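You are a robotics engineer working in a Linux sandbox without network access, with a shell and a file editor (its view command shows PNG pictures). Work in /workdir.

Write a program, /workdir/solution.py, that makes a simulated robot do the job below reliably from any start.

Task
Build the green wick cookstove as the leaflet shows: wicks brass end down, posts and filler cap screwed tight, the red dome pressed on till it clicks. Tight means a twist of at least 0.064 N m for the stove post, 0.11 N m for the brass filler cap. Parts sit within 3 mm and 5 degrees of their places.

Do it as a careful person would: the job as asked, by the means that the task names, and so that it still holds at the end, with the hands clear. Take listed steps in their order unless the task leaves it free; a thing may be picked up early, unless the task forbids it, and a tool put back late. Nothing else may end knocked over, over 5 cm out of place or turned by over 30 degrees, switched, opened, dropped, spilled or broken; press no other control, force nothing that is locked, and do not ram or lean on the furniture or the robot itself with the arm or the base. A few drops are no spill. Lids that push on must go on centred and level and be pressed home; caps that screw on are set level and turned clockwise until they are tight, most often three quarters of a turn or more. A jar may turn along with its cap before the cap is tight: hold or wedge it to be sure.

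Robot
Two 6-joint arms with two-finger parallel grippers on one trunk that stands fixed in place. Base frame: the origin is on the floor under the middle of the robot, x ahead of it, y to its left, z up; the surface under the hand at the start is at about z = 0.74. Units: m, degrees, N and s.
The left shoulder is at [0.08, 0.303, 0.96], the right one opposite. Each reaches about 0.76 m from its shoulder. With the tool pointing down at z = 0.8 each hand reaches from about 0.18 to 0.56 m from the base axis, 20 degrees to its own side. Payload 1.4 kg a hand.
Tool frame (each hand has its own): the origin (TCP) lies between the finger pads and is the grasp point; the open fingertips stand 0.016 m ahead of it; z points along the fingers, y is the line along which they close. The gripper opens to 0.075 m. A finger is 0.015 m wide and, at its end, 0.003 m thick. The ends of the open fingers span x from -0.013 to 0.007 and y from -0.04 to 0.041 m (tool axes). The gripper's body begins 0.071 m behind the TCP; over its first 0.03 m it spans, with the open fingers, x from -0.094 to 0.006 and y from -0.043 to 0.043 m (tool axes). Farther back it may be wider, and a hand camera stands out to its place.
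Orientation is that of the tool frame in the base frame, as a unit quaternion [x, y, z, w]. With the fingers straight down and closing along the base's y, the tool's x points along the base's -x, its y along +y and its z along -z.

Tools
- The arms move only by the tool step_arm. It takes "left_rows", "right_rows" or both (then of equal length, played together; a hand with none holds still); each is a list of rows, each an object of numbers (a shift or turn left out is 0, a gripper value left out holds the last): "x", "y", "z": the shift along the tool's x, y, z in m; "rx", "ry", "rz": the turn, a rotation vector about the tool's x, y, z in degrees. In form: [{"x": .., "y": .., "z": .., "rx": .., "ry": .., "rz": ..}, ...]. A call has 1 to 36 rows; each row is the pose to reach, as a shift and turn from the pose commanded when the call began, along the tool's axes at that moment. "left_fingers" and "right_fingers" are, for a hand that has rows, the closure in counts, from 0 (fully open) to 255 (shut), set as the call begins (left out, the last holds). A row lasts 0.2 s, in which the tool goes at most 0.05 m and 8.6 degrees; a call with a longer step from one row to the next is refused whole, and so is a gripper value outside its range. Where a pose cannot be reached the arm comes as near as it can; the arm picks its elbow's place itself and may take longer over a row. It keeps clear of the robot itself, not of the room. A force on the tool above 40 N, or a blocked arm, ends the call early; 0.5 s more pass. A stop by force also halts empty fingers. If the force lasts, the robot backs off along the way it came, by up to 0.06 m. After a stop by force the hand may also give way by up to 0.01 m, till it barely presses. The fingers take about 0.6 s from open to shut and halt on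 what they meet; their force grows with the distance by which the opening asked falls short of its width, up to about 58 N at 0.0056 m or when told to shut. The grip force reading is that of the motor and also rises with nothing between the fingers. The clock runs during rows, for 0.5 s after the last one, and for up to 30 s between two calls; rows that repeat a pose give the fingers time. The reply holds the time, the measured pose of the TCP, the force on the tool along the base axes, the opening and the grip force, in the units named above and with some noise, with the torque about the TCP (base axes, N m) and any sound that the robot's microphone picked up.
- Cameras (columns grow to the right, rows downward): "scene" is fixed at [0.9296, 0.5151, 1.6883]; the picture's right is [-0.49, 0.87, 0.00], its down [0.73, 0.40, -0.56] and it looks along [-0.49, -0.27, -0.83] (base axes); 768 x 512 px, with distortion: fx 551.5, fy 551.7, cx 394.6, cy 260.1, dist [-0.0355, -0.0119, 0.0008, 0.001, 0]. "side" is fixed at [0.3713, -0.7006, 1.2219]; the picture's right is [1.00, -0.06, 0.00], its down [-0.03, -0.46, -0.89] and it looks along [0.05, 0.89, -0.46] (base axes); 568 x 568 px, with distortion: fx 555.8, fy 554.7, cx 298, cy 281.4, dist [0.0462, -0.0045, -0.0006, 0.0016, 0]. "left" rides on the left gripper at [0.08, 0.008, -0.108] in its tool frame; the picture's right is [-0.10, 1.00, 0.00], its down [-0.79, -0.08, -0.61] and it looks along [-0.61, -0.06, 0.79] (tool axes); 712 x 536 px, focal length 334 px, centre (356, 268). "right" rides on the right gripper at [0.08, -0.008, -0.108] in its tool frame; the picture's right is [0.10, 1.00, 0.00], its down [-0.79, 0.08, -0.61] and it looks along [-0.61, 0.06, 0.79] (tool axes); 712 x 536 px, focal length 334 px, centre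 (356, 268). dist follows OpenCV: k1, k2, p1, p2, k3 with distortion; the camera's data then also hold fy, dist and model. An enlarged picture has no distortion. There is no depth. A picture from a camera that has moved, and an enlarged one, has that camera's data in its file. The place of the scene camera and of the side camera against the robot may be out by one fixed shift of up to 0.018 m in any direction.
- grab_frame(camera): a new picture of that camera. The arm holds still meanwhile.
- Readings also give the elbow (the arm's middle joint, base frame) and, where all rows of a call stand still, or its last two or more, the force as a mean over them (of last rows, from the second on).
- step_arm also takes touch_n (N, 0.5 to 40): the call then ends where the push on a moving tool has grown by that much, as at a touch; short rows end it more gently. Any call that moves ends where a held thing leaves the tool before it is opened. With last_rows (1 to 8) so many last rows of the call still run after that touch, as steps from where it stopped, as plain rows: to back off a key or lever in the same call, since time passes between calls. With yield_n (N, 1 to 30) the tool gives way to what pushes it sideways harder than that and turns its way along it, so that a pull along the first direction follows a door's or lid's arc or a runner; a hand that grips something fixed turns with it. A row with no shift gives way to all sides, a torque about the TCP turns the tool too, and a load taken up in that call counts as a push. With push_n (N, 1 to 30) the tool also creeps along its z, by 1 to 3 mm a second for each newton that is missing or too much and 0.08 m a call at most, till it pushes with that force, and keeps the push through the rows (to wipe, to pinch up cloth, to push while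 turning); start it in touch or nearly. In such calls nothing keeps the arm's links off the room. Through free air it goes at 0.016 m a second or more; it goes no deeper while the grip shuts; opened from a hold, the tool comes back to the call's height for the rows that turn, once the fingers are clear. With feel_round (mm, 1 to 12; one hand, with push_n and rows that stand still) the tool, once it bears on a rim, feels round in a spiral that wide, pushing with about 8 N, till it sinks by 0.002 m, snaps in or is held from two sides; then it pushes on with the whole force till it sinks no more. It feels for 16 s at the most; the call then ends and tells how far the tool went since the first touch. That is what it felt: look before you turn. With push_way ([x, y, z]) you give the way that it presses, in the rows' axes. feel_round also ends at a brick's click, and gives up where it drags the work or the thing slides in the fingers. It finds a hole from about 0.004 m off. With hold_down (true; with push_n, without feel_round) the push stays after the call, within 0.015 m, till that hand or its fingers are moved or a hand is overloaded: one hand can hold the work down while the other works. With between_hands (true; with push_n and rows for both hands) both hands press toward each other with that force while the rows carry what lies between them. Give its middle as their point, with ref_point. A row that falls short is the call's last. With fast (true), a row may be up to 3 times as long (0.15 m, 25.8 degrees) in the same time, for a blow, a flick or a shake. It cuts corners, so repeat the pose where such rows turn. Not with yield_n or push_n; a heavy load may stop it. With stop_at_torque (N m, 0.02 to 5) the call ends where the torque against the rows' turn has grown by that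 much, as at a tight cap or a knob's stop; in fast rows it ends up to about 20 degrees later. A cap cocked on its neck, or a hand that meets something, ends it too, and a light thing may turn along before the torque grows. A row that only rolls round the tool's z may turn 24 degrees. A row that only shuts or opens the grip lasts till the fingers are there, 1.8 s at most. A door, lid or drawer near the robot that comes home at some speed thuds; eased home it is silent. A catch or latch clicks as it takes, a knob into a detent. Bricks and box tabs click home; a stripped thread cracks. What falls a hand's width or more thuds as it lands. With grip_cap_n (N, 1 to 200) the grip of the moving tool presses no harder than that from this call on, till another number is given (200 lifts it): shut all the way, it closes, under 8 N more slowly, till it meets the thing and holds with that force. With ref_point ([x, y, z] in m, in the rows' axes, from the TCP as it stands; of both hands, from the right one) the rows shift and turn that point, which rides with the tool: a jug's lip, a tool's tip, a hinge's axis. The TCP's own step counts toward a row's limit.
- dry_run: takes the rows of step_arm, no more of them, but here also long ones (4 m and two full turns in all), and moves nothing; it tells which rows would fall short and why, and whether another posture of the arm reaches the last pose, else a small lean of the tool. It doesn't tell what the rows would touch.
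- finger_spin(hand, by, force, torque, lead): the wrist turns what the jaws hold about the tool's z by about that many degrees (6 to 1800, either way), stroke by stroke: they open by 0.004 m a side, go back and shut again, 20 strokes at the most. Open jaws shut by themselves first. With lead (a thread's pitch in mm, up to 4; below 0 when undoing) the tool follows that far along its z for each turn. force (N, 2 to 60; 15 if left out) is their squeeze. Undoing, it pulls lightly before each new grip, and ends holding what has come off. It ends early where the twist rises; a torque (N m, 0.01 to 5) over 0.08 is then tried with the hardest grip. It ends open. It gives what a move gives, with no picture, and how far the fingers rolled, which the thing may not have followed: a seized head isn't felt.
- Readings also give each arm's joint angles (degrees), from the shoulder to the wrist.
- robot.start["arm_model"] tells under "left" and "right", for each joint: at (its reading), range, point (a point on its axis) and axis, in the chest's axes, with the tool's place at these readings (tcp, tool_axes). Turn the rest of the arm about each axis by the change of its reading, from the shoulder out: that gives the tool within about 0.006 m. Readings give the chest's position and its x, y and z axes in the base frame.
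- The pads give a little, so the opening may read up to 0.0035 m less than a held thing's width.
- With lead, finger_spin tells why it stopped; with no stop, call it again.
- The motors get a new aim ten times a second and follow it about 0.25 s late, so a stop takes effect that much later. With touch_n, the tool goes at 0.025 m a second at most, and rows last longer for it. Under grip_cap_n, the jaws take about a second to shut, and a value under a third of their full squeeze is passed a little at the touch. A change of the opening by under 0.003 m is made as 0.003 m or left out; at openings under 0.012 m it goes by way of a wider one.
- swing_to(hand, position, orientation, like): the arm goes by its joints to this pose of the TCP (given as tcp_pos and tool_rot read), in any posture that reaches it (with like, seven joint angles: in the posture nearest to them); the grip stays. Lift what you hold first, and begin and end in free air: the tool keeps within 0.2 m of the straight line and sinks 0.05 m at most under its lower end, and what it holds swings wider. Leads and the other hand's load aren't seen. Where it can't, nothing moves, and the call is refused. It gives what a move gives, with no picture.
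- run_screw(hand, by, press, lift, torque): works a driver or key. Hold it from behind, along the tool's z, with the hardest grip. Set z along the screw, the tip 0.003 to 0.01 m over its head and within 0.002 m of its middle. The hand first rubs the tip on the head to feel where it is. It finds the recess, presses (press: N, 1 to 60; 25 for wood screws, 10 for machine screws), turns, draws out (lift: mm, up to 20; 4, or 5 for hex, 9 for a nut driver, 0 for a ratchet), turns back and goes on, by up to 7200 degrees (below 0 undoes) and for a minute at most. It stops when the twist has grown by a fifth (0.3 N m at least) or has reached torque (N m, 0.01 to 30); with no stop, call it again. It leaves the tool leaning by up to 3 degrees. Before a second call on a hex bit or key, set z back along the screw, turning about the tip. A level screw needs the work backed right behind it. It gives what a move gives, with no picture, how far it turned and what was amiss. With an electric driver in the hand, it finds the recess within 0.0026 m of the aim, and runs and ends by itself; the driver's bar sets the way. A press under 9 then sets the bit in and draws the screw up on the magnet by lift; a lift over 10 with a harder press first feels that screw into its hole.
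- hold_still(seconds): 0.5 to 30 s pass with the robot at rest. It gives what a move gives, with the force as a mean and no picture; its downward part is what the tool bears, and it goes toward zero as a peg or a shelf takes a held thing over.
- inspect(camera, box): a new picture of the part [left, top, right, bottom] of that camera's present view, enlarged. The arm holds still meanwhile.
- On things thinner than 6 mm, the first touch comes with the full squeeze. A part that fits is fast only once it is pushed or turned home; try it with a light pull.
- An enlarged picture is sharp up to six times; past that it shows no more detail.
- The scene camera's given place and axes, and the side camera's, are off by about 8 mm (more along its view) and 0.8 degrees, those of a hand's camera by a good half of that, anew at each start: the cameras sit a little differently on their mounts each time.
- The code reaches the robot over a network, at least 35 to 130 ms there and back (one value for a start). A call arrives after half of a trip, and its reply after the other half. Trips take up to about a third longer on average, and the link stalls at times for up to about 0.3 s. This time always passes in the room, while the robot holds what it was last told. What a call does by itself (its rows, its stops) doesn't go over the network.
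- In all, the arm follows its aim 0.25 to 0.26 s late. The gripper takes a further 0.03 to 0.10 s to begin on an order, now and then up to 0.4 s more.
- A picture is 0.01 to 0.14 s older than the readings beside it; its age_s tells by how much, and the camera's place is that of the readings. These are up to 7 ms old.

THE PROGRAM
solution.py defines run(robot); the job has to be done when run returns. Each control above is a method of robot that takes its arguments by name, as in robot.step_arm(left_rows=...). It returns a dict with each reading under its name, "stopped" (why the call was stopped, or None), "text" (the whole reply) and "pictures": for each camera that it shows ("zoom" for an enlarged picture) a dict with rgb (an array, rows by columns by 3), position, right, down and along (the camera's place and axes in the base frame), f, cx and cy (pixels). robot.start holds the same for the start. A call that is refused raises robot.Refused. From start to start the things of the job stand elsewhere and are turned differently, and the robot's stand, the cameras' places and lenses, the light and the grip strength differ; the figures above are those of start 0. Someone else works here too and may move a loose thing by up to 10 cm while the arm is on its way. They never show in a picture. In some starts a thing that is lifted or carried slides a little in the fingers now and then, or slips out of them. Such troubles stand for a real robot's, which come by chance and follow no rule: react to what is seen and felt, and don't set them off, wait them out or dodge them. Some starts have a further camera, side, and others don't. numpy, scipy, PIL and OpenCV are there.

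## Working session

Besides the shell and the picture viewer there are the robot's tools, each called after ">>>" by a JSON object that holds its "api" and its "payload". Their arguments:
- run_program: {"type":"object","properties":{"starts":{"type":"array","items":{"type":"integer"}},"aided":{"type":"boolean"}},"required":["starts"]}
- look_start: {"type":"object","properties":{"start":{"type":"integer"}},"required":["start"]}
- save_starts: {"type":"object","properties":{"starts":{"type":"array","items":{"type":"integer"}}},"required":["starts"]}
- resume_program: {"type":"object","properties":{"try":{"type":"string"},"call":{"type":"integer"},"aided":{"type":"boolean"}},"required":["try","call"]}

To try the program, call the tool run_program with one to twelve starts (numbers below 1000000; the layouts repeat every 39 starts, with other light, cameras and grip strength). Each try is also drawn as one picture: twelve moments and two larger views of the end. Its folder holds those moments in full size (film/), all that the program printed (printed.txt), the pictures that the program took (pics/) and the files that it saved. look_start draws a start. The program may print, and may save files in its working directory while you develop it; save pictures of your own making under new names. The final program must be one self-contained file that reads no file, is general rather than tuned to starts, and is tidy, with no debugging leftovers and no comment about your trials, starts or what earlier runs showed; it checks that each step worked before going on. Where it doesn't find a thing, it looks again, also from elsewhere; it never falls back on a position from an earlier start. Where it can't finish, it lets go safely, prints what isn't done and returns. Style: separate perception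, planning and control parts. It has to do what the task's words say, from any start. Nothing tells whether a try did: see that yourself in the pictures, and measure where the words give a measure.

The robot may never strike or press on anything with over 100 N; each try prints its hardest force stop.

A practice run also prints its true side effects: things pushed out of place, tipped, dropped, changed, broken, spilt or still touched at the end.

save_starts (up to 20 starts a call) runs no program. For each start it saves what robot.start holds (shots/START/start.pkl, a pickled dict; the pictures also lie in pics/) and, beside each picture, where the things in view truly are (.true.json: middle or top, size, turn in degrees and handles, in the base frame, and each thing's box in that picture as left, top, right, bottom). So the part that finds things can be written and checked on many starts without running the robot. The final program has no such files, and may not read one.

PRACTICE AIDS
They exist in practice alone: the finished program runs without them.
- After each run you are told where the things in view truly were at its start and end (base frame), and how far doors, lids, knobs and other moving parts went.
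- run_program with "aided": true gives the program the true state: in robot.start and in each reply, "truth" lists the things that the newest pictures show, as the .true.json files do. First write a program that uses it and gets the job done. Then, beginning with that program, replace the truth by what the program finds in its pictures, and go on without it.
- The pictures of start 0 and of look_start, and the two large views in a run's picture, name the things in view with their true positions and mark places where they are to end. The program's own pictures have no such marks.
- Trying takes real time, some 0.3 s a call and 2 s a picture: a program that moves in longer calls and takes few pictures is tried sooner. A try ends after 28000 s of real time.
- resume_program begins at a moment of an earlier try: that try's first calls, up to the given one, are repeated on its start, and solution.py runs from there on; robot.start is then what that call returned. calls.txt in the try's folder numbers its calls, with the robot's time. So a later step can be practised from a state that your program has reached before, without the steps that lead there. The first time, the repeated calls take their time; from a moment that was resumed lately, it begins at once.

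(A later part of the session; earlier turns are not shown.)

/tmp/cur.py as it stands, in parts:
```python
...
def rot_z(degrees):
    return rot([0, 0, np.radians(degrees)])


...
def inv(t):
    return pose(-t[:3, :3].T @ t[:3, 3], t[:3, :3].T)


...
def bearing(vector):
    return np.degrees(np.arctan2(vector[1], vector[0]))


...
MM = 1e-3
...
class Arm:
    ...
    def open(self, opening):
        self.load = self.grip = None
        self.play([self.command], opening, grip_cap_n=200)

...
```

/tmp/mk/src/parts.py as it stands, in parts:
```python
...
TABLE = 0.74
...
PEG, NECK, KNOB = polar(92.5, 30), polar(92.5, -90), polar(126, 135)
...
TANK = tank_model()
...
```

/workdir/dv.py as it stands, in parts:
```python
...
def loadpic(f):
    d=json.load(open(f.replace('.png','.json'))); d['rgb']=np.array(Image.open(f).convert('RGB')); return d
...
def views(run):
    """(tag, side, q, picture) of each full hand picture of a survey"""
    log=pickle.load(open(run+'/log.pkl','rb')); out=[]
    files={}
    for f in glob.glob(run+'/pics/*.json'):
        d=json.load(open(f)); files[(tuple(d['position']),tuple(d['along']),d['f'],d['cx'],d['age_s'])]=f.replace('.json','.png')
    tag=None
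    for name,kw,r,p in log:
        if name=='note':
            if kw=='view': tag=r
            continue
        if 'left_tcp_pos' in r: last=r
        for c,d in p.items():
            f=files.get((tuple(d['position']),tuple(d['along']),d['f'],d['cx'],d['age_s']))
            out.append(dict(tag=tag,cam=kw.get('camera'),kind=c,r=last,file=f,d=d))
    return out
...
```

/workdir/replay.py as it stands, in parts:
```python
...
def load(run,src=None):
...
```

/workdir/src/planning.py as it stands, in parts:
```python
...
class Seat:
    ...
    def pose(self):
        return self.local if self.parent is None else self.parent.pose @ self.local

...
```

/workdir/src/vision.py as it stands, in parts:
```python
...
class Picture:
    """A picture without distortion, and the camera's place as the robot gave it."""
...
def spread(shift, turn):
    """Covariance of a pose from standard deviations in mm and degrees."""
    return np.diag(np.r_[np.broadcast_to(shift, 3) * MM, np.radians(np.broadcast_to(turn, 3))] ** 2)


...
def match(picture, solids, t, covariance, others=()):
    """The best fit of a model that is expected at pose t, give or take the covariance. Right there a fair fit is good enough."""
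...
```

View /workdir/runs/034_start70/film.png

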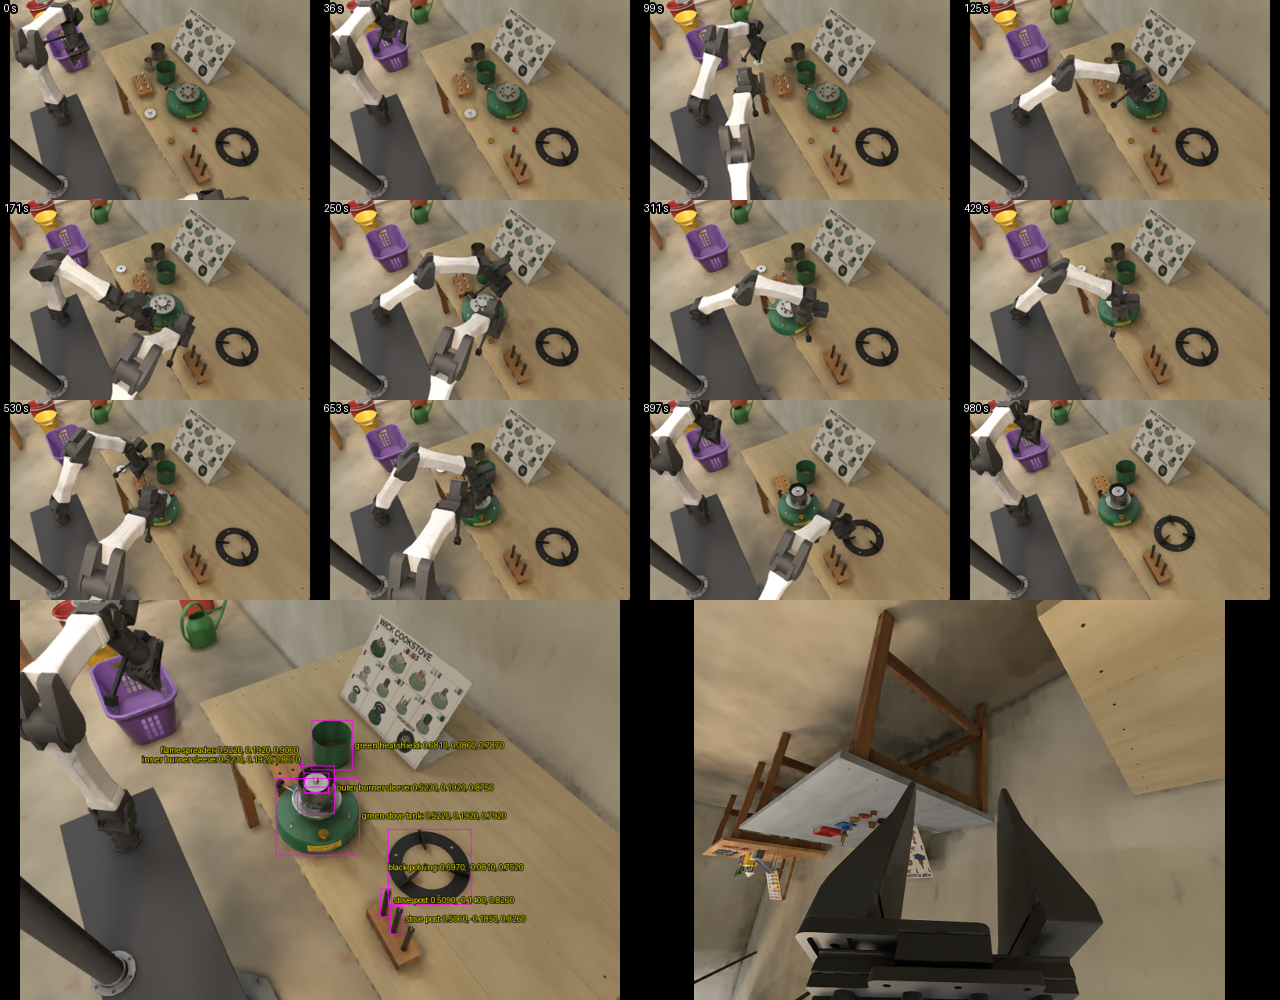

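```bash
cd /workdir && sed -n 78,104p src/staging.py; cat src/vision.py
```

```text
                    cost += awkwardness(lean_for(points, level, 0.04) + behind).min(axis=0)
                total += cost / np.sqrt(len(places))
        return total

    def ring_effort(self, middles, turns):
        return 3 * awkwardness(lean_for(middles, grip_height(RING), 0.05)).min(axis=0) + (np.maximum(0.1 - self.inset(middles), 0) / 0.02) ** 2

    def trails(self, thing, at):
        """The middles and turns that a thing takes as its point at is pulled each way over each length. It follows like a trailer."""
        radius, turn = np.hypot(*at) * MM, bearing(thing.pose[:3, 0])
        skew = wrap(bearing(at) + turn - self.WAYS)[:, None]
        fading = np.exp(-self.LENGTHS * radius / (radius ** 2 + self.DRAG_RADIUS ** 2))
        turns = (turn - skew + 2 * np.degrees(np.arctan(np.tan(np.radians(skew) / 2) * fading))).ravel()
        pulled = (polar(1, self.WAYS).T[:, None] * self.LENGTHS[:, None]).reshape(-1, 2)
        return thing.pose[:2, 3] + spoke(at, turn) + pulled - spoke(at, turns), turns, np.repeat(np.abs(skew) < 125, len(self.LENGTHS))

    def offers(self, thing, grip, effort):
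        """The tows by one grip that leave the thing better placed, each with its cost."""
        middles, turns, steady = self.trails(thing, grip.spots[0][:2])
        shape = len(self.WAYS), len(self.LENGTHS)
        balls = floor_balls(middles, thing.model.bulks[0, 5] + 0.015 * (thing.model is RING))
        ever = lambda flags: np.logical_or.accumulate(flags.reshape(shape), axis=1).ravel()
        small = [o for o in self.things if o.model in self.SMALL and o.parent is None]
        bulks = self.bulks([thing] + small)
        gap = gaps(bulks, balls)
        if thing.model is TANK:
            gap = np.minimum(gap, gaps(bulks, floor_balls(middles + spoke(KNOB, turns), 0.014) + [0, 0, 0.07, 0]))
from shapes import *
import cv2
from scipy.linalg import block_diag

GOOD_FIT, FAIR_FIT = 0.5, 0.35


class Picture:
    """A picture without distortion, and the camera's place as the robot gave it."""

    def __init__(self, data):
        rgb = np.asarray(data['rgb'])
        self.f, self.centre = data['f'], np.array([data['cx'], data['cy']], float)
        if 'dist' in data:
            k = np.array([[self.f, 0, data['cx'] - 0.5], [0, data.get('fy', self.f), data['cy'] - 0.5], [0, 0, 1]])
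            square = k.copy()
            square[1, 1] = self.f
            rgb = cv2.undistort(rgb, k, np.array(data['dist'], float), None, square)
        self.rgb = rgb
        self.size = np.array(rgb.shape[1::-1])
        self.smooth = cv2.GaussianBlur(rgb.astype(np.float32), (0, 0), 0.6)
        u, _, v = np.linalg.svd(np.array([data['right'], data['down'], data['along']]).T)
        self.given = pose(data['position'], u @ v)

    def pixels(self, points):
        """Where points, given in the camera's axes, show."""
        return points[..., :2] / np.maximum(points[..., 2:], 1e-3) * self.f + self.centre

    def rays(self, pixels):
        xy = (np.asarray(pixels, float) - self.centre) / self.f
        return np.concatenate([xy, np.ones(xy.shape[:-1] + (1,))], axis=-1)

    def inside(self, pixels, margin=3):
        return np.all((pixels > margin) & (pixels < self.size - margin), axis=-1)

    def sample(self, pixels, image=None):
        image = self.smooth if image is None else image
        flat = (pixels - 0.5).astype(np.float32).reshape(-1, 2)
        padded = np.concatenate([flat, np.zeros((-len(flat) % 512 + 512, 2), np.float32)]).reshape(-1, 512, 2)
        values = cv2.remap(image, padded, None, cv2.INTER_LINEAR, borderMode=cv2.BORDER_REPLICATE)
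        return values.reshape((-1,) + image.shape[2:])[:len(flat)].reshape(pixels.shape[:-1] + image.shape[2:])

    def normals(self, edges):
        """The edges' normals in the picture, pointing out of the thing."""
        at = self.pixels(edges.point)
        along, out = (self.pixels(edges.point + 1e-4 * v) - at for v in (edges.along, edges.out))
        normal = along[:, ::-1] * [1, -1] / (np.linalg.norm(along, axis=1)[:, None] + 1e-12)
        return normal * np.where(np.sum(normal * out, axis=1) < 0, -1, 1)[:, None]

    def contrast(self, edges, reach):
        """How strongly the picture steps at each whole pixel along each edge's normal. Steps count for more in the dark."""
        at, normal = self.pixels(edges.point), self.normals(edges)
        spots = at[:, None] + np.arange(-reach - 2, reach + 3)[None, :, None] * normal[:, None]
        along = (normal[:, ::-1] * [1, -1])[:, None]
        colour = sum(self.sample(spots + k * along) for k in (-1.2, 0, 1.2)) / 3
        inward = (colour[:, :-2] - colour[:, 2:]) / 2 * np.sqrt(np.maximum(1, 90 / (colour[:, 1:-1].mean(axis=2, keepdims=True) + 15)))
        grey = inward.mean(axis=2, keepdims=True)
        size = np.sqrt(np.sum(grey ** 2 + 4 * (inward - grey) ** 2, axis=2) / 3)
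        wrong_way = np.sum(inward * edges.step[:, None], axis=2) < 0
        return np.where(wrong_way, 4 * size / (size + 12), size) * self.inside(spots[:, 1:-1], 2)


def visible_edges(picture, solids, t, others=(), gap=6.0):
    """The edges of a thing at pose t (camera's axes) that nothing hides, in the camera's axes."""
    eye = inv(t)[:3, 3]
    edges = Edges.join(e for s in solids for e in s.edges(eye, gap * np.linalg.norm(eye) / picture.f)).moved(t)
    edges = edges[(edges.point[:, 2] > 0.02) & picture.inside(picture.pixels(edges.point))]
    return edges[~hidden_by([(solids, t)] + list(others), np.zeros(3), edges.point)]


def nudge(t, step):
    """The pose shifted and turned along its own axes."""
    return t @ pose(step[:3], rot(step[3:]))


def offset(a, b):
    """The step that nudges pose a to pose b."""
    d = inv(a) @ b
    return np.r_[d[:3, 3], rotvec(d[:3, :3])]


def spread(shift, turn):
    """Covariance of a pose from standard deviations in mm and degrees."""
    return np.diag(np.r_[np.broadcast_to(shift, 3) * MM, np.radians(np.broadcast_to(turn, 3))] ** 2)


def carry(t):
    """Matrix that turns a step of the frame t into the same step of the frame that t is given in."""
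    r, (x, y, z) = t[:3, :3], t[:3, 3]
    return np.block([[r, np.array([[0, -z, y], [z, 0, -x], [-y, x, 0]]) @ r], [np.zeros((3, 3)), r]])


def edge_rates(picture, edges, normal, t):
    """How many pixels each edge point moves along its normal for each unit of a step of the pose t."""
    p = edges.point
    push = np.c_[normal, -np.sum(normal * p[:, :2], axis=1) / p[:, 2]] * (picture.f / p[:, 2:])
    return np.c_[push @ t[:3, :3], np.cross(p - t[:3, 3], push) @ t[:3, :3]]


def edge_candidates(picture, edges, reach, count=4):
    """The offsets of the strongest steps along each normal, and how much each is to be believed."""
    c = picture.contrast(edges, reach)
    before, mid, after = c[:, :-2], c[:, 1:-1], c[:, 2:]
    peak = np.where((mid >= before) & (mid > after) & (mid > 1.5), mid, 0)
    best = np.argsort(-peak, axis=1)[:, :count]
    place = np.arange(-reach, reach + 1) + 0.5 * (before - after) / np.minimum(before - 2 * mid + after, -1e-6)
    strength = np.take_along_axis(peak, best, 1)
    return np.where(strength > 0, np.take_along_axis(place, best, 1), 0), strength ** 2 / (strength ** 2 + 5.0 ** 2)


class Fit:
    """A thing's pose in the camera's axes, what the picture alone tells of it, and how well the edges agree (0 to 1): all of them
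    (score), and those that tell the thing's height (ends)."""

    def __init__(self, t, information=np.zeros((6, 6)), pull=np.zeros(6), score=0.0, count=0, ends=0.0):
        self.pose, self.information, self.pull, self.score, self.count, self.ends = t, information, pull, score, count, ends
        self.good = score > GOOD_FIT


def refine(picture, solids, start, covariance, others=(), blur=(4.0, 2.5, 1.5, 1.0, 0.7), prior=None):
    """Pulls a model's edges onto the picture's, trusting ever nearer edges only. The outline may show a little too wide,
    and more so at the top than at the foot or the other way round."""
    t, prior = start, start if prior is None else prior
    facet = 0.15 * MM * picture.f / np.linalg.norm(start[:3, 3])
    belief = block_diag(np.linalg.inv(covariance), (0.2 + facet / 3) ** -2, 0.25 ** -2)
    for width in np.hypot(blur, 0.6 * facet):
        edges = visible_edges(picture, solids, t, others)
        if len(edges) < 8:
            return Fit(start)
        place, trust = edge_candidates(picture, edges, int(np.ceil(2.5 * width)) + 1)
        height = edges.point @ t[:3, 2]
        rates = np.c_[edge_rates(picture, edges, picture.normals(edges), t), np.ones(len(edges)), (height - height.mean()) / (height.std() + 0.01)]
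        share = edges.weight / (0.8 * width) ** 2 * min(1.0, 120.0 / len(edges))
        step, away = np.zeros(8), np.r_[offset(prior, t), 0, 0]
        for _ in range(6):
            miss = place - (rates @ step)[:, None]
            near = trust * np.exp(-0.5 * (miss / width) ** 2)
            weight = near / (near.sum(axis=1, keepdims=True) + 0.15) * share[:, None]
            normal = rates.T @ (rates * weight.sum(axis=1)[:, None])
            step = np.linalg.solve(normal + belief, rates.T @ np.sum(weight * place, axis=1) - belief @ away)
        t = nudge(t, step[:6])
    agreement = (trust * np.exp(-0.5 * miss ** 2 / (1.2 ** 2 + facet ** 2))).max(axis=1)
    score, ends = (np.average(agreement, weights=edges.weight * more) for more in (1, np.abs(rates[:, 2]) + 1e-3))
    information = normal[:6, :6] - normal[:6, 6:] @ np.linalg.solve((normal + belief)[6:, 6:], normal[6:, :6])
    return Fit(t, information, (belief @ (away + step))[:6], score, len(edges), ends)


def step_size(picture, spots, normal, step, stride, image=None):
    """How clearly (0 to 1) the picture steps across these spots."""
    inward = picture.sample(spots - stride * normal, image) - picture.sample(spots + stride * normal, image)
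    grey = inward.mean(axis=-1, keepdims=True)
    size = np.sqrt(np.sum(grey ** 2 + 4 * (inward - grey) ** 2, axis=-1) / 3)
    size *= np.where(np.sum(inward * step, axis=-1) < 0, 0.2, 1.0) * picture.inside(spots)
    return size / (size + 15)


def slide(picture, edges, t, reach, keep=2):
    """The poses, swung about the camera by up to reach pixels, at which the model's edges lie best on the picture's."""
    edges = edges[::len(edges) // 250 + 1]
    stride = max(1.5, reach / 24)
    grid = np.arange(-reach, reach + 0.1, stride)
    shifts = np.stack(np.meshgrid(grid, grid), axis=-1)
    at = picture.pixels(edges.point)
    soft = cv2.GaussianBlur(picture.smooth, (0, 0), 0.7 * stride)
    total = (step_size(picture, at + shifts[:, :, None], picture.normals(edges), edges.step, stride, soft) @ edges.weight).astype(np.float32)
    peaks = np.argwhere(total == cv2.dilate(total, np.ones((5, 5))))
    peaks = peaks[np.argsort(-total[tuple(peaks.T)])[:keep]]
    middle = at.mean(axis=0)
    return [pose(axes=rot(np.cross(unit(picture.rays(middle)), unit(picture.rays(middle + shifts[tuple(p)]))))) @ t for p in peaks]


def match(picture, solids, t, covariance, others=()):
    """The best fit of a model that is expected at pose t, give or take the covariance. Right there a fair fit is good enough."""
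    edges = visible_edges(picture, solids, t, others)
    if len(edges) < 8:
        return Fit(t)
    rates = edge_rates(picture, edges, picture.normals(edges), t)
    doubt = np.percentile(np.sqrt(np.sum(rates @ covariance * rates, axis=1)), 80)
    starts = [t] + (slide(picture, edges, t, min(3 * doubt + 3, 140)) if doubt > 1.5 else [])
    widest = np.clip(doubt / 2, 2.5, 9.0)
    blur = np.geomspace(widest, 0.7, int(np.log(widest / 0.7) / 0.42) + 1)
    surprise = lambda fit: offset(t, fit.pose) @ np.linalg.solve(covariance, offset(t, fit.pose))
    best = max((refine(picture, solids, start, 2 * covariance, others, blur, t) for start in starts), key=lambda fit: fit.score - 0.004 * surprise(fit))
    best.good |= best.score > FAIR_FIT and surprise(best) < 9
    return best


def best_turns(picture, details, t, turns, others=()):
    """The turns of a thing about its axis, best first, by how well its details lie on the picture's edges."""
    def clarity(turn):
        edges = visible_edges(picture, details, t @ pose(axes=rot_z(turn)), others, gap=3.0)
        return np.sum(edges.weight * (step_size(picture, picture.pixels(edges.point), picture.normals(edges), edges.step, 1.8) - 0.3))
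    return sorted(turns, key=clarity, reverse=True)
```

```bash
cd /workdir && cat src/shapes.py src/parts.py
```

```text
from kin import *
from scipy.spatial import ConvexHull
from copy import copy

MM = 1e-3

# How the colour (r, g, b) steps when going from outside a thing's outline into it.
ANY, DARK, GREEN, WHITE, BRASS, RED = ((0, 0, 0), (-1, -1, -1), (-1, 1, 0), (0, 0, 1), (1, 0.3, -1.3), (1, -1, 0))


class Edges:
    """Points on edges, with the edge's direction, the way out of the thing, a weight and a colour step."""
    FIELDS = ('point', 'along', 'out', 'weight', 'step')

    def __init__(self, point, along, out, weight, step):
        n = len(point)
        self.point = np.reshape(point, (n, 3))
        self.along, self.out, self.step = (np.broadcast_to(np.asarray(v, float), (n, 3)) for v in (along, out, step))
        self.weight = np.broadcast_to(np.asarray(weight, float), (n,))

    def __getitem__(self, keep):
        return Edges(*(getattr(self, f)[keep] for f in self.FIELDS))

    def __len__(self):
        return len(self.point)

    def moved(self, t):
        r = t[:3, :3].T
        return Edges(apply(t, self.point), self.along @ r, self.out @ r, self.weight, self.step)

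    @classmethod
    def join(cls, many):
        many = list(many) or [Edges(np.zeros((0, 3)), UP, UP, 0, ANY)]
        return cls(*(np.concatenate([getattr(e, f) for e in many]) for f in cls.FIELDS))


def line_edges(a, b, out, weight, step, gap):
    n = int(np.linalg.norm(b - a) / gap)
    share = ((np.arange(n) + 0.5) / max(n, 1))[:, None]
    return Edges(a + share * (b - a), unit(b - a), out, weight, step)


class Lathe:
    """A solid turned about an upright axis. The profile holds (radius, height, weight of that edge) in mm and
    runs with the solid on its left. A weight below 0 counts only where the edge is part of the outline."""

    def __init__(self, profile, step=ANY, at=(0, 0), sides=1.0, solid=True):
        profile = np.array(profile, float)
        self.rz, self.weight = profile[:, :2] * MM, profile[:, 2]
        self.at, self.step, self.sides, self.solid = np.array([at[0], at[1], 0.0]) * MM, np.array(step, float), sides, solid
        run = np.diff(self.rz, axis=0)
        self.normal = np.c_[run[:, 1], -run[:, 0]] / np.linalg.norm(run, axis=1)[:, None]
        self.level = np.sum(self.normal * self.rz[:-1], axis=1)

    def shifted(self, shift):
        other = copy(self)
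        other.at = self.at + np.asarray(shift) * MM
        return other

    def edges(self, eye, gap):
        e = eye - self.at
        found = []
        for i, ((r, z), weight) in enumerate(zip(self.rz, self.weight)):
            if weight == 0 or r == 0:
                continue
            n = int(np.clip(2 * np.pi * r / gap, 10, 160))
            a = (np.arange(n) + 0.5) * 2 * np.pi / n
            radial = np.c_[np.cos(a), np.sin(a), np.zeros(n)]
            pair = [(i - 1) % len(self.normal), i % len(self.normal)]
            facing = [self.normal[k, 0] * (radial @ e) + self.normal[k, 1] * e[2] > self.level[k] for k in pair]
            outline = facing[0] != facing[1]
            out = self.normal[pair].sum(axis=0)
            ring = Edges(self.at + r * radial + z * UP, radial[:, [1, 0, 2]] * [-1, 1, 0], out[0] * radial + out[1] * UP,
                         abs(weight), outline[:, None] * self.step)
            found.append(ring[outline | (facing[0] & (weight > 0))])
        for k, (nr, nz) in enumerate(self.normal):
            cosine = (self.level[k] - nz * e[2]) / (nr * np.hypot(e[0], e[1]) + 1e-12)
            if self.sides and nr > 0.5 and abs(cosine) < 1:
                for a in np.arctan2(e[1], e[0]) + np.arccos(cosine) * np.array([-1, 1]):
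                    radial = np.array([np.cos(a), np.sin(a), 0.0])
                    ends = [self.at + r * radial + z * UP for r, z in self.rz[k:k + 2]]
                    found.append(line_edges(*ends, nr * radial + nz * UP, self.sides, self.step, gap))
        return found

    def hides(self, eye, points):
        hidden = np.zeros(len(points), bool)
        if not self.solid:
            return hidden
        p = points - self.at
        d = eye - points
        d = d / np.linalg.norm(d, axis=1)[:, None]
        aa, bb, cc = d[:, 0] ** 2 + d[:, 1] ** 2, p[:, 0] * d[:, 0] + p[:, 1] * d[:, 1], p[:, 0] ** 2 + p[:, 1] ** 2
        near = np.flatnonzero(cc - np.minimum(bb, 0) ** 2 / (aa + 1e-12) < (self.rz[:, 0].max() + 1e-6) ** 2)
        if len(near) == 0:
            return hidden
        aa, bb, cc, pz, dz = (v[near, None] for v in (aa, bb, cc, p[:, 2], d[:, 2]))
        nr, nz = self.normal.T
        k0, k1 = self.level - nz * pz, nz * dz
        a, b, c = nr ** 2 * aa - k1 ** 2, nr ** 2 * bb + k0 * k1, nr ** 2 * cc - k0 ** 2
        spread = np.where(nr == 0, 0.0, b * b - a * c)
        run = np.diff(self.rz, axis=0)
        for sign in (-1, 1):
            t = (-b + sign * np.sqrt(np.abs(spread))) / (a + 1e-18)
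            dr, dh = np.sqrt(np.abs(aa * t * t + 2 * bb * t + cc)) - self.rz[:-1, 0], pz + t * dz - self.rz[:-1, 1]
            share = (dr * run[:, 0] + dh * run[:, 1]) / np.sum(run ** 2, axis=1)
            hit = (spread >= 0) & (t > 0.7 * MM) & (share >= 0) & (share <= 1) & (np.abs(dr * nr + dh * nz) < 1e-5)
            hidden[near] |= hit.any(axis=1)
        return hidden


class Spot(Lathe):
    """A flat round patch, such as the mouth of a hole, whose colour steps all round."""

    def __init__(self, radius, height, step, at=(0, 0), weight=1.0):
        super().__init__([(radius, height - 0.1, 0), (radius, height, weight), (0, height, 0)], step, at, 0, False)

    def edges(self, eye, gap):
        return [Edges(e.point, e.along, (e.point - self.at) * [1, 1, 0], e.weight, self.step) for e in super().edges(eye, gap)]


class Hull:
    """A convex solid given by its corners in mm."""

    def __init__(self, corners, step=ANY, weight=1.0, crease=0.0):
        self.corners = np.array(corners, float) * MM
        self.step, self.weight, self.crease = np.array(step, float), weight, crease
        hull = ConvexHull(self.corners)
        self.planes = hull.equations
        self.lines = [(np.intersect1d(hull.simplices[i], hull.simplices[k]), i, k)
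                      for i, around in enumerate(hull.neighbors) for k in around
                      if i < k and self.planes[i, :3] @ self.planes[k, :3] < 0.9999]

    def edges(self, eye, gap):
        facing = self.planes[:, :3] @ eye + self.planes[:, 3] > 0
        found = []
        for ends, i, k in self.lines:
            outline = facing[i] != facing[k]
            weight = self.weight if outline else self.crease * facing[i]
            if weight:
                found.append(line_edges(*self.corners[ends], self.planes[i, :3] + self.planes[k, :3], weight, self.step * outline, gap))
        return found

    def hides(self, eye, points):
        d = eye - points
        rate = d / np.linalg.norm(d, axis=1)[:, None] @ self.planes[:, :3].T
        t = -(points @ self.planes[:, :3].T + self.planes[:, 3]) / np.where(rate == 0, 1e-12, rate)
        enter, leave = np.where(rate < 0, t, 0).max(axis=1), np.where(rate >= 0, t, np.inf).min(axis=1)
        return (leave > enter + 0.7 * MM) & (enter < np.linalg.norm(d, axis=1))


class Wire:
    """A chain of straight outline edges (corners in mm) that hides nothing."""

    def __init__(self, corners, out, step):
        self.corners, self.out, self.step = np.array(corners, float) * MM, np.array(out, float), step

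    def edges(self, eye, gap):
        return [line_edges(a, b, self.out, 1.0, self.step, gap / 2) for a, b in zip(self.corners, self.corners[1:])]

    def hides(self, eye, points):
        return np.zeros(len(points), bool)


def box(x, y, z, turn=0.0, **style):
    return Hull([rot_z(turn) @ [a, b, c] for a in x for b in y for c in z], **style)


def polar(radius, degrees):
    return radius * np.array([np.cos(np.radians(degrees)), np.sin(np.radians(degrees))])


def hidden_by(bodies, eye, points):
    """Which points lie behind any of the bodies, each given as (solids, pose)."""
    hidden = np.zeros(len(points), bool)
    for solids, t in bodies:
        back = inv(t)
        e, p = apply(back, eye), apply(back, points)
        for solid in solids:
            hidden |= solid.hides(e, p)
    return hidden
from shapes import *
from functools import cached_property, lru_cache

TABLE = 0.74
TUBES = [polar(36.76, 22.5 + 45 * k) for k in range(8)]
STUDS = [polar(87.9, a) for a in (-30, 90, 210)]
FINS = (30, 150, 270)
PEG, NECK, KNOB = polar(92.5, 30), polar(92.5, -90), polar(126, 135)
WICK_HOLES = [(36.0 * x, 40.0 * y) for y in (-0.5, 0.5) for x in (-1.5, -0.5, 0.5, 1.5)]
POST_HOLES = [(46.0 * x, 0.0) for x in (-1, 0, 1)]


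def bulk(radius, low, high, at=(0, 0), bore=-1e3, half=(0, 0), turn=0.0):
    """An upright room-taker in mm: a rounded box, a rod or a tube."""
    return np.r_[np.array([at[0], at[1], half[0], half[1], bore, radius, low, high]) * MM, np.radians(turn)]


class Model:
    """How a thing looks and what room it takes. Its origin is the middle of its foot."""

    def __init__(self, name, body, bulks, details=()):
        self.name, self.body, self.details, self.bulks = name, body, list(details), np.array(bulks)
        self.solids = self.body + self.details
        self.height = self.bulks[:, 7].max()
        self.radius = np.max(np.hypot(*self.bulks[:, :2].T) + np.hypot(*self.bulks[:, 2:4].T) + self.bulks[:, 5])
        self.middle = UP * self.height / 2


def tank_model():
    body = [Lathe([(0, 0, 0), (112.1, 0, -0.3), (114.1, 6.8, -0.5), (114.1, 9.4, -0.5), (112.2, 9.5, 0), (112.2, 47.6, -1),
                   (108.6, 54.7, -1), (99.4, 56.3, -1), (0, 56.3, 0)], GREEN),
            Lathe([(0, 91.4, 0), (64, 91.4, 1), (64, 100.9, 1), (60.7, 100.9, 1), (60.7, 95, 0.5), (25.8, 95, 0.3),
                   (25.8, 98.7, 0.3), (21.8, 104, 1), (0, 104, 0)]),
            Lathe([(0, 56, 0), (42, 56, 0), (42, 91.4, 0), (0, 91.4, 0)], sides=0)]
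    details = [Lathe([(0, 55.3, 0), (5.85, 55.3, 1), (5.85, 63.3, -1), (4.85, 64.3, -1), (0, 64.3, 0)], WHITE, PEG),
               Lathe([(0, 55.3, 0), (10.2, 55.3, 0.5), (10.2, 66.5, -1), (9.5, 67.2, -1), (0, 67.2, 0)], BRASS, NECK),
               Spot(8.2, 67.2, (-1, 0, 1), NECK),
               Hull([rot_z(135) @ [r, *(polar(13.4, a) + (0, 74.6))] for r in (121, 130.8) for a in range(0, 360, 30)], DARK, 0.7)]
    for at in TUBES:
        details += [Lathe([(0, 95, 0), (5.96, 95, 0.7), (5.96, 100.9, 1), (0, 100.9, 0)], BRASS, at), Spot(3.9, 100.9, DARK, at)]
    details += [Lathe([(0, 55.3, 0), (2.45, 55.3, 1), (2.45, 66, -1), (1.45, 67, -1), (0, 67, 0)], WHITE, at) for at in STUDS]
    bulks = [bulk(113, 0, 56), bulk(43, 56, 95), bulk(64, 91, 101), bulk(24, 95, 104), bulk(6, 56, 64.5, PEG), bulk(10.2, 56, 67.2, NECK),
             bulk(3, 71, 78, polar(85, 135), half=(40, 0), turn=135), bulk(5, 61, 88, KNOB, half=(0, 9), turn=135)]
    return Model('tank', body, bulks + [bulk(2.5, 56, 67, at) for at in STUDS], details)


def block_model(name, width, height, holes, bore):
    return Model(name, [box((-75, 75), (-width / 2, width / 2), (0, height), crease=1.0)] + [Spot(bore, height, ANY, at, 0.5) for at in holes],
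                 [bulk(0, 0, height, half=(75, width / 2))])


def tube_model(name, radius, height, step=ANY):
    bore = radius - 0.5
    return Model(name, [Lathe([(bore, 0, 1), (radius, 0, 1), (radius, height, 1), (bore, height, 1), (bore, 0, 1)], step)],
                 [bulk(radius + 0.4, 0, height, bore=bore - 0.4)])


def ring_model():
    body = [Lathe([(67.9, 0, 0.5), (105, 0, 0.5), (105, 2.7, 1), (67.9, 2.7, 1), (67.9, 0, 0.5)], DARK)]
    fin = [(71, 2.7), (102.5, 2.7), (102.5, 19.5), (98.4, 24.3), (40.3, 24.3), (40.3, 12.2)]
    details = [Lathe([(4.6, 0, 0), (8, 0, 0), (8, 2.7, 0), (4.6, 2.7, -1), (4.6, 0, 0)], DARK, at, 0, False) for at in STUDS]
    details += [Hull([rot_z(a) @ [r, y, z] for r, z in fin for y in (-2.3, 2.3)], DARK) for a in FINS]
    return Model('pot ring', body, [bulk(105, 0, 2.7, bore=68)] + [bulk(2.3, 3, 24.3, polar(71.4, a), half=(29, 0), turn=a) for a in FINS], details)


TANK = tank_model()
RING = ring_model()
WICK_BLOCK = block_model('wick block', 84, 35.8, WICK_HOLES, 4.45)
POST_BLOCK = block_model('post block', 62, 35, POST_HOLES, 7.8)
WICK = Model('wick', [Lathe([(0, 0, 0), (2.6, 0, -1), (3.66, 2, -1), (3.66, 39.7, 0.5), (0, 39.7, 0)], BRASS),
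                      Lathe([(0, 39.7, 0), (3.9, 39.7, 0), (3.9, 67.7, -1), (3.07, 70, 1), (0, 70, 0)], WHITE)], [bulk(4, 0, 70)])
POST = Model('post', [Lathe([(0, 0, 0), (7, 0, 1), (7, 142, 1), (0, 142, 0)], DARK),
                      Lathe([(0, 142, 0), (3.5, 142, 0.5), (3.5, 151.5, -1), (1.5, 156, 1), (0, 156, 0)])], [bulk(7, 0, 142), bulk(3.5, 142, 156)])
INNER = tube_model('inner sleeve', 28.7, 65)
OUTER = tube_model('outer sleeve', 46.2, 80)
SHIELD = tube_model('heat shield', 59.4, 95, GREEN)
SPREADER = Model('flame spreader', [Lathe([(0, 8, 0), (31, 8, 1), (31, 10.5, 1), (7, 10.5, 0.4), (7, 26, 0.7), (5, 28, 0.7), (0, 28, 0)])],
                 [bulk(31, 0, 10.5), bulk(7, 10.5, 28)])
CAP = Model('filler cap', [Lathe([(0, 0, 0), (14.1, 0, 1), (14.1, 14.2, -1), (13.3, 15.6, -1), (0, 15.6, 0)], BRASS)], [bulk(14.1, 0, 15.6)])
DOME = Model('red dome', [Lathe([(0, 0, 0), (10.5, 0, 1), (10.5, 16, 0.7), (6, 21.1, 0.7), (0, 21.1, 0)], RED)], [bulk(10.5, 0, 21.1)])
STOCK = {WICK_BLOCK: (WICK, WICK_HOLES), POST_BLOCK: (POST, POST_HOLES)}
HOLE_FLOOR = 8.0


def stock_solids(model):
    """The parts that stand in a full block."""
    part, holes = STOCK.get(model, (None, ()))
    return [solid.shifted((*at, HOLE_FLOOR)) for at in holes for solid in part.solids]


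@lru_cache(maxsize=None)
def hand_solids(width):
    """Generous bodies of the gripper's parts, in the tool's axes, for an opening in whole mm."""
    solids = [box((-94, 6), (-50, 50), (-101, -66))]
    if width < 17:
        solids.append(box((-80, 8), (-width / 2 - 1, width / 2 + 1), (-66, -8)))
    knee = [(8, -1, -13), (8, 8, -13), (-28, -1, -13), (-28, 5, -13)]
    for corners in ([(8, -1, 18), (8, 3, 18), (-7, -1, 18), (-7, 3, 18)], [(8, -1, -66), (8, 34, -66), (-80, -1, -66), (-80, 20, -66)]):
        solids += [Hull([(x, side * (y + width / 2), z) for x, y, z in corners + knee]) for side in (1, -1)]
    return solids


def finger_outlines(width):
    lines = [([(7, 1.38, 15), (7, 6.56, -13.3), (7, 15.6, -35)], (0, 1, 0)),
             ([(6, 0, 16), (-5.25, 0, 16), (-15.3, 0, 6), (-35.7, 0, -25)], (0, -1, 0)),
             ([(7, 0.2, 13.2), (7, 2, 13.2)], (0, 0, 1))]
    return [Wire([(x, side * (y + width / MM / 2), z) for x, y, z in corners], np.multiply(out, (1, side, 1)), DARK)
            for corners, out in lines for side in (1, -1)]
```

```bash
cd /workdir && cat lg.py | head -30; python lg.py runs/034_start70 211 236 | cut -c1-230; awk -F'[][ ]' '$2>=262 && $2<=326' runs/034_start70/dev.txt | grep -v obs | cut -c1-140
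```

```text
import sys,pickle,numpy as np
np.set_printoptions(precision=3,suppress=True,linewidth=200)
log=pickle.load(open(sys.argv[1]+'/log.pkl','rb')); a,b=(int(sys.argv[2]),int(sys.argv[3])) if len(sys.argv)>3 else (0,1e9)
n=0
for name,kw,r,p in log:
    if name=='note': continue
    n+=1
    if a<=n<=b:
        s='left' if 'left_rows' in kw or kw.get('hand')=='left' else 'right'
        if p: print(n,name,kw); continue
        print(n,name,s,len(kw.get(s+'_rows',[])),{k:v for k,v in kw.items() if 'rows' not in k},r['clock'],r[s+'_tcp_pos'],r[s+'_grip_width'],r[s+'_grasp_force'],r[s+'_wrist_force'],r[s+'_ft_torque'],r['stopped'] or '',[l for l in r['text'].split('\n') if not l.startswith(('left_','right_','chest','clock','left joints','right joints'))] or '')
211 step_arm left 1 {} 299.1 [0.4795, 0.0672, 0.8225] 0.0374 0.0 [0.0, -0.4, 0.7] [0.01, 0.04, -0.03]  
212 step_arm left 7 {} 301.3 [0.4826, 0.0641, 0.82] 0.0374 0.1 [-1.6, 2.2, 0.5] [0.01, 0.01, -0.02]  
213 step_arm left 4 {'grip_cap_n': 30, 'left_fingers': 255} 303.0 [0.4802, 0.0647, 0.819] 0.0269 27.6 [0.2, -1.1, -0.2] [0.0, -0.03, -0.02]  
214 step_arm left 13 {'stop_at_torque': 0.15} 306.2 [0.4794, 0.0721, 0.8202] 0.0269 27.6 [1.1, -0.5, 2.9] [0.05, 0.07, 0.05]  
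215 step_arm left 1 {'grip_cap_n': 200, 'left_fingers': 129} 307.2 [0.4796, 0.0711, 0.8205] 0.037 0.1 [-1.3, 0.3, 0.4] [0.01, 0.0, 0.0]  
216 inspect {'camera': 'left', 'box': [215, 0, 712, 374]}
217 step_arm left 13 {} 310.9 [0.4757, 0.0713, 0.821] 0.0372 0.4 [-1.7, 2.9, 0.1] [0.01, -0.01, -0.06]  
218 step_arm left 1 {} 311.6 [0.4755, 0.0692, 0.82] 0.0372 1.1 [-5.1, 4.4, -0.3] [0.0, 0.03, -0.04]  
219 step_arm left 1 {} 312.6 [0.4808, 0.0657, 0.8183] 0.0372 2.0 [-4.0, 3.1, -1.0] [-0.01, -0.03, 0.01]  
220 step_arm left 4 {'grip_cap_n': 30, 'left_fingers': 255} 314.4 [0.4828, 0.0633, 0.8184] 0.0271 26.7 [-0.1, 0.1, 1.4] [-0.02, -0.04, 0.02]  
221 step_arm left 14 {'stop_at_torque': 0.15} 316.9 [0.4791, 0.0668, 0.8187] 0.0274 27.0 [-1.4, 1.9, -0.4] [0.09, 0.03, 0.03] stopped in row 5 (left hand): the torque grew by the amount asked; the commanded pose is now the measure
222 step_arm left 2 {} 317.8 [0.4791, 0.0681, 0.819] 0.0274 26.6 [1.3, -1.9, 3.2] [0.03, 0.07, 0.06]  
223 step_arm left 2 {} 318.8 [0.4786, 0.0684, 0.8191] 0.0274 27.0 [-0.5, -1.1, 1.1] [-0.13, -0.2, 0.05]  
224 step_arm left 2 {} 319.9 [0.4782, 0.069, 0.8192] 0.0274 27.1 [1.6, -2.9, 1.2] [0.07, 0.08, 0.05]  
225 step_arm left 1 {'grip_cap_n': 200, 'left_fingers': 129} 320.6 [0.4787, 0.0685, 0.8187] 0.0372 0.2 [0.4, -1.2, -0.5] [0.02, -0.03, 0.0]  
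226 inspect {'camera': 'left', 'box': [227, 61, 656, 385]}
227 step_arm left 6 {} 322.8 [0.4852, 0.0695, 0.8229] 0.0372 0.0 [-2.1, 1.3, -0.6] [0.0, -0.01, -0.05]  
228 step_arm left 1 {} 323.6 [0.4839, 0.0682, 0.8198] 0.0372 0.0 [-2.2, 1.7, 0.1] [0.05, 0.0, 0.0]  
229 step_arm left 4 {'grip_cap_n': 30, 'left_fingers': 255} 325.5 [0.4824, 0.0684, 0.8188] 0.0271 29.4 [-3.3, 1.9, 0.1] [-0.02, -0.05, 0.02]  
230 step_arm left 13 {'stop_at_torque': 0.15} 328.2 [0.4792, 0.0738, 0.8201] 0.0271 28.9 [-1.4, 0.8, -2.3] [0.09, -0.05, -0.03] stopped in row 11 (left hand): the torque grew by the amount asked; the commanded pose is now the meas
231 step_arm left 2 {} 329.2 [0.4792, 0.074, 0.8203] 0.0271 29.0 [1.5, 0.1, 3.7] [-0.02, 0.09, 0.01]  
232 step_arm left 2 {} 330.2 [0.4801, 0.0753, 0.8201] 0.0269 28.7 [0.0, -1.7, 2.0] [0.17, -0.18, 0.48]  
233 step_arm left 2 {} 331.2 [0.4787, 0.0765, 0.8202] 0.0269 29.4 [-1.5, -1.2, 1.1] [0.33, -0.28, 0.52]  
234 step_arm left 1 {'grip_cap_n': 200, 'left_fingers': 129} 332.1 [0.4781, 0.0756, 0.8201] 0.0367 0.1 [-2.0, -3.1, 2.8] [0.66, -0.17, 0.56]  
235 inspect {'camera': 'left', 'box': [203, 0, 712, 382]}
236 step_arm left 7 {} 334.5 [0.4849, 0.0738, 0.8221] 0.037 0.1 [0.6, -2.2, 0.9] [0.05, 0.02, -0.02]  
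[262 82 659] screwed 414 [0.17 3.38 0.35]
[267 82 673] turned 47 w27.4 F [-0.8  0.5  0.8] T [ 0.1  -0.03  0.05] [-1.78  5.79 -1.22  1.29  0.6  -0.  ] stopped in row 7 (left hand): th
[267 82 673] twists []
[269 82 676] screwed 461 [0.17 3.12 0.35]
[274 82 694] turned 91 w27.1 F [ 0.2 -0.4  0.2] T [ 0.09  0.04 -0.03] [-2.72  5.2  -3.    0.9   0.63 -0.01] stopped in row 13 (left hand): t
[276 82 699] twists [0.24 0.47]
[278 83 703] screwed 564 [0.17 2.59 0.35]
[282 83 715] turned 49 w26.9 F [1.  0.1 4.8] T [0.08 0.03 0.06] [-0.17  3.26 -0.13  0.95  0.23 -0.  ]  
[282 83 715] twists [0.06]
[284 83 719] screwed 613 [0.18 2.17 0.34]
[289 83 737] turned 101 w26.9 F [-1.6  0.4  0.1] T [ 0.06 -0.06  0.  ] [-2.66  7.09 -2.61  1.34  0.96 -0.01] stopped in row 13 (left hand): 
[290 83 740] twists [0.55]
[292 84 743] screwed 719 [0.18 1.42 0.34]
[297 84 755] turned 47 w27.1 F [-2.7  1.  -0.1] T [ 0.   -0.13  0.11] [-0.97  3.99 -1.62  1.05  0.48 -0.  ]  
[297 84 755] twists [0.11]
[299 84 758] screwed 767 [0.18 1.01 0.34]
[304 84 768] turned 11 w26.9 F [-2.2  3.2 -2.2] T [-0.13 -0.18 -0.12] [-1.92  0.76 -1.78 -0.01  0.61 -0.  ] stopped in row 3 (left hand): th
[307 84 773] twists [0.23 0.35 0.28]
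[309 85 776] screwed 797 [0.17 0.72 0.3 ]
[314 85 784] turned 2 w27.1 F [-2.   3.2  0.5] T [-0.06 -0.12 -0.18] [-0.81 -0.13  1.31 -0.11 -0.06 -0.  ] stopped in row 2 (left hand): the
[317 85 789] twists [0.23 0.13 0.34]
[319 85 793] screwed 827 [0.17 0.62 0.3 ]
[325 87 803] SEATED filler cap True [0.16 1.27 0.38]
[325 88 804] PLAN wick left 0.49 24 9
```

```bash
cd /workdir && python show.py runs/034_start70 206 216 226 242
```

```text
206 runs/034_start70/pics/233_zoom.png [('tank', 0.76), ('filler cap', 0.87)]
216 runs/034_start70/pics/243_zoom.png [('tank', 0.72), ('filler cap', 0.79)]
226 runs/034_start70/pics/254_zoom.png [('tank', 0.17), ('filler cap', 0.79)]
242 runs/034_start70/pics/271_zoom.png [('tank', 0.2), ('filler cap', 0.85)]
```

View /workdir/v/m.png

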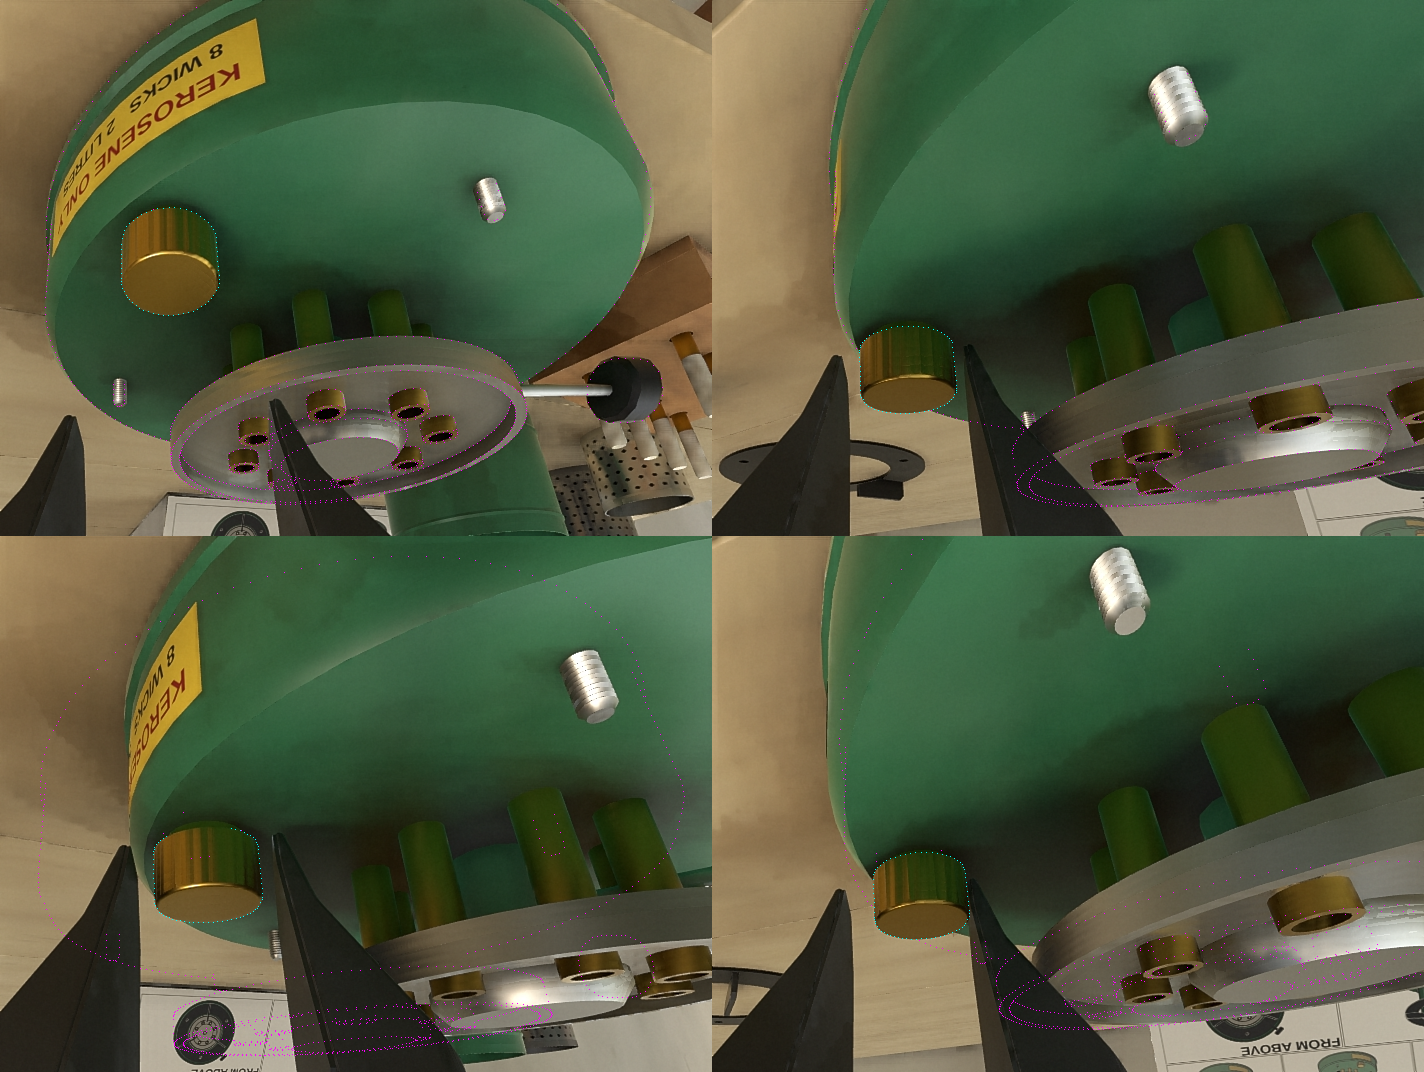

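```bash
cd /workdir && cat > t68.py <<'E'
from dv import *
from parts import *
from vision import *
from planning import turned
run=sys.argv[1]; log=pickle.load(open(run+'/log.pkl','rb')); files={}
for f in glob.glob(run+'/pics/*.json'):
    d=json.load(open(f)); files[(tuple(d['position']),tuple(d['along']),d['f'],d['cx'],d['age_s'])]=f.replace('.json','.png')
O=[]; last={}
for n,k,r,p in log:
    if p:
        d=list(p.values())[0]; last[k['camera']]=(d,files.get((tuple(d['position']),tuple(d['along']),d['f'],d['cx'],d['age_s'])))
    if n=='note' and k=='observe': O.append(dict(r,file=min(last.values(),key=lambda x:np.linalg.norm(x[0]['position']-r['camera'][:3,3]))[1]))
for o in O:
    if o['name']=='filler cap' and 205<o['n']<326:
        tk=[u for u in O if u['n']==o['n'] and u['name']=='tank' and u['file']==o['file']]
        if not tk: continue
        p=Picture(loadpic(o['file'])); cam=o['camera']; cap=(cam@o['fit'])[:3,3]
        best=[]
        for turn in range(-80,10,4):
            t=pose([cap[0],cap[1],TABLE],rot_z(turn))@pose(-np.r_[NECK,0]*MM)
            f=match(p,TANK.solids,inv(cam)@t,spread([2,2,1],[.3,.3,2]))
            best.append((f.score,cam@f.pose))
        s,t=max(best,key=lambda b:b[0])
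        print(o['n'],'%.2f'%s,(t[:3,3]*1e3).round(1),'%.1f'%bearing(t[:3,0]),'cap',(cap*1e3).round(1),'cam',(cam[:3,3]*1e3).round(0))
E
python t68.py runs/034_start70
```

```text
206 0.66 [525.7 154.6 740.1] -28.8 cap [481.6  73.6 800. ] cam [361.  31. 922.]
216 0.54 [526.4 154.3 739.8] -28.8 cap [481.8  73.7 799.7] cam [373. 142. 869.]
226 0.43 [464.3 168.7 740.9] 11.6 cap [484.4  78.5 800.2] cam [367.  14. 867.]
235 0.59 [487.9 174.6 739.6] -3.7 cap [483.   82.6 798.4] cam [357. 116. 869.]
242 0.59 [488.4 175.9 740.3] -3.1 cap [483.5  83.7 798.6] cam [359. 118. 870.]
252 0.46 [463.8 178.3 740.7] 10.3 cap [482.4  87.7 799.5] cam [382.  -1. 869.]
262 0.60 [491.  182.4 739.4] -4.6 cap [484.3  90.7 797.6] cam [360. 132. 871.]
269 0.58 [492.7 185.7 740.4] -5.1 cap [484.8  93.8 798. ] cam [360. 133. 870.]
278 0.57 [510.5 185.2 739.9] -16.1 cap [485.3  96.6 797.2] cam [369. 157. 870.]
284 0.58 [511.9 186.7 740.6] -16.2 cap [486.6  98.  797.4] cam [374. 160. 871.]
292 0.55 [518.6 188.8 739.1] -19.7 cap [488.8 101.4 795.5] cam [377. 171. 870.]
299 0.55 [520.1 189.7 740.1] -20.1 cap [489.2 103.1 796.3] cam [379. 171. 870.]
309 0.46 [520.4 190.1 740.5] -20.1 cap [489.1 103.7 796.6] cam [390.  14. 867.]
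319 0.41 [519.2 189.  739.2] -19.5 cap [488.3 102.4 796.1] cam [409.  -2. 869.]
325 0.41 [519.6 190.1 740.4] -18.6 cap [490.2 103.8 796.5] cam [367.  62. 897.]
325 0.37 [520.4 186.9 740.6] -18.7 cap [490.4 100.  796.4] cam [ 243. -139.  994.]
```

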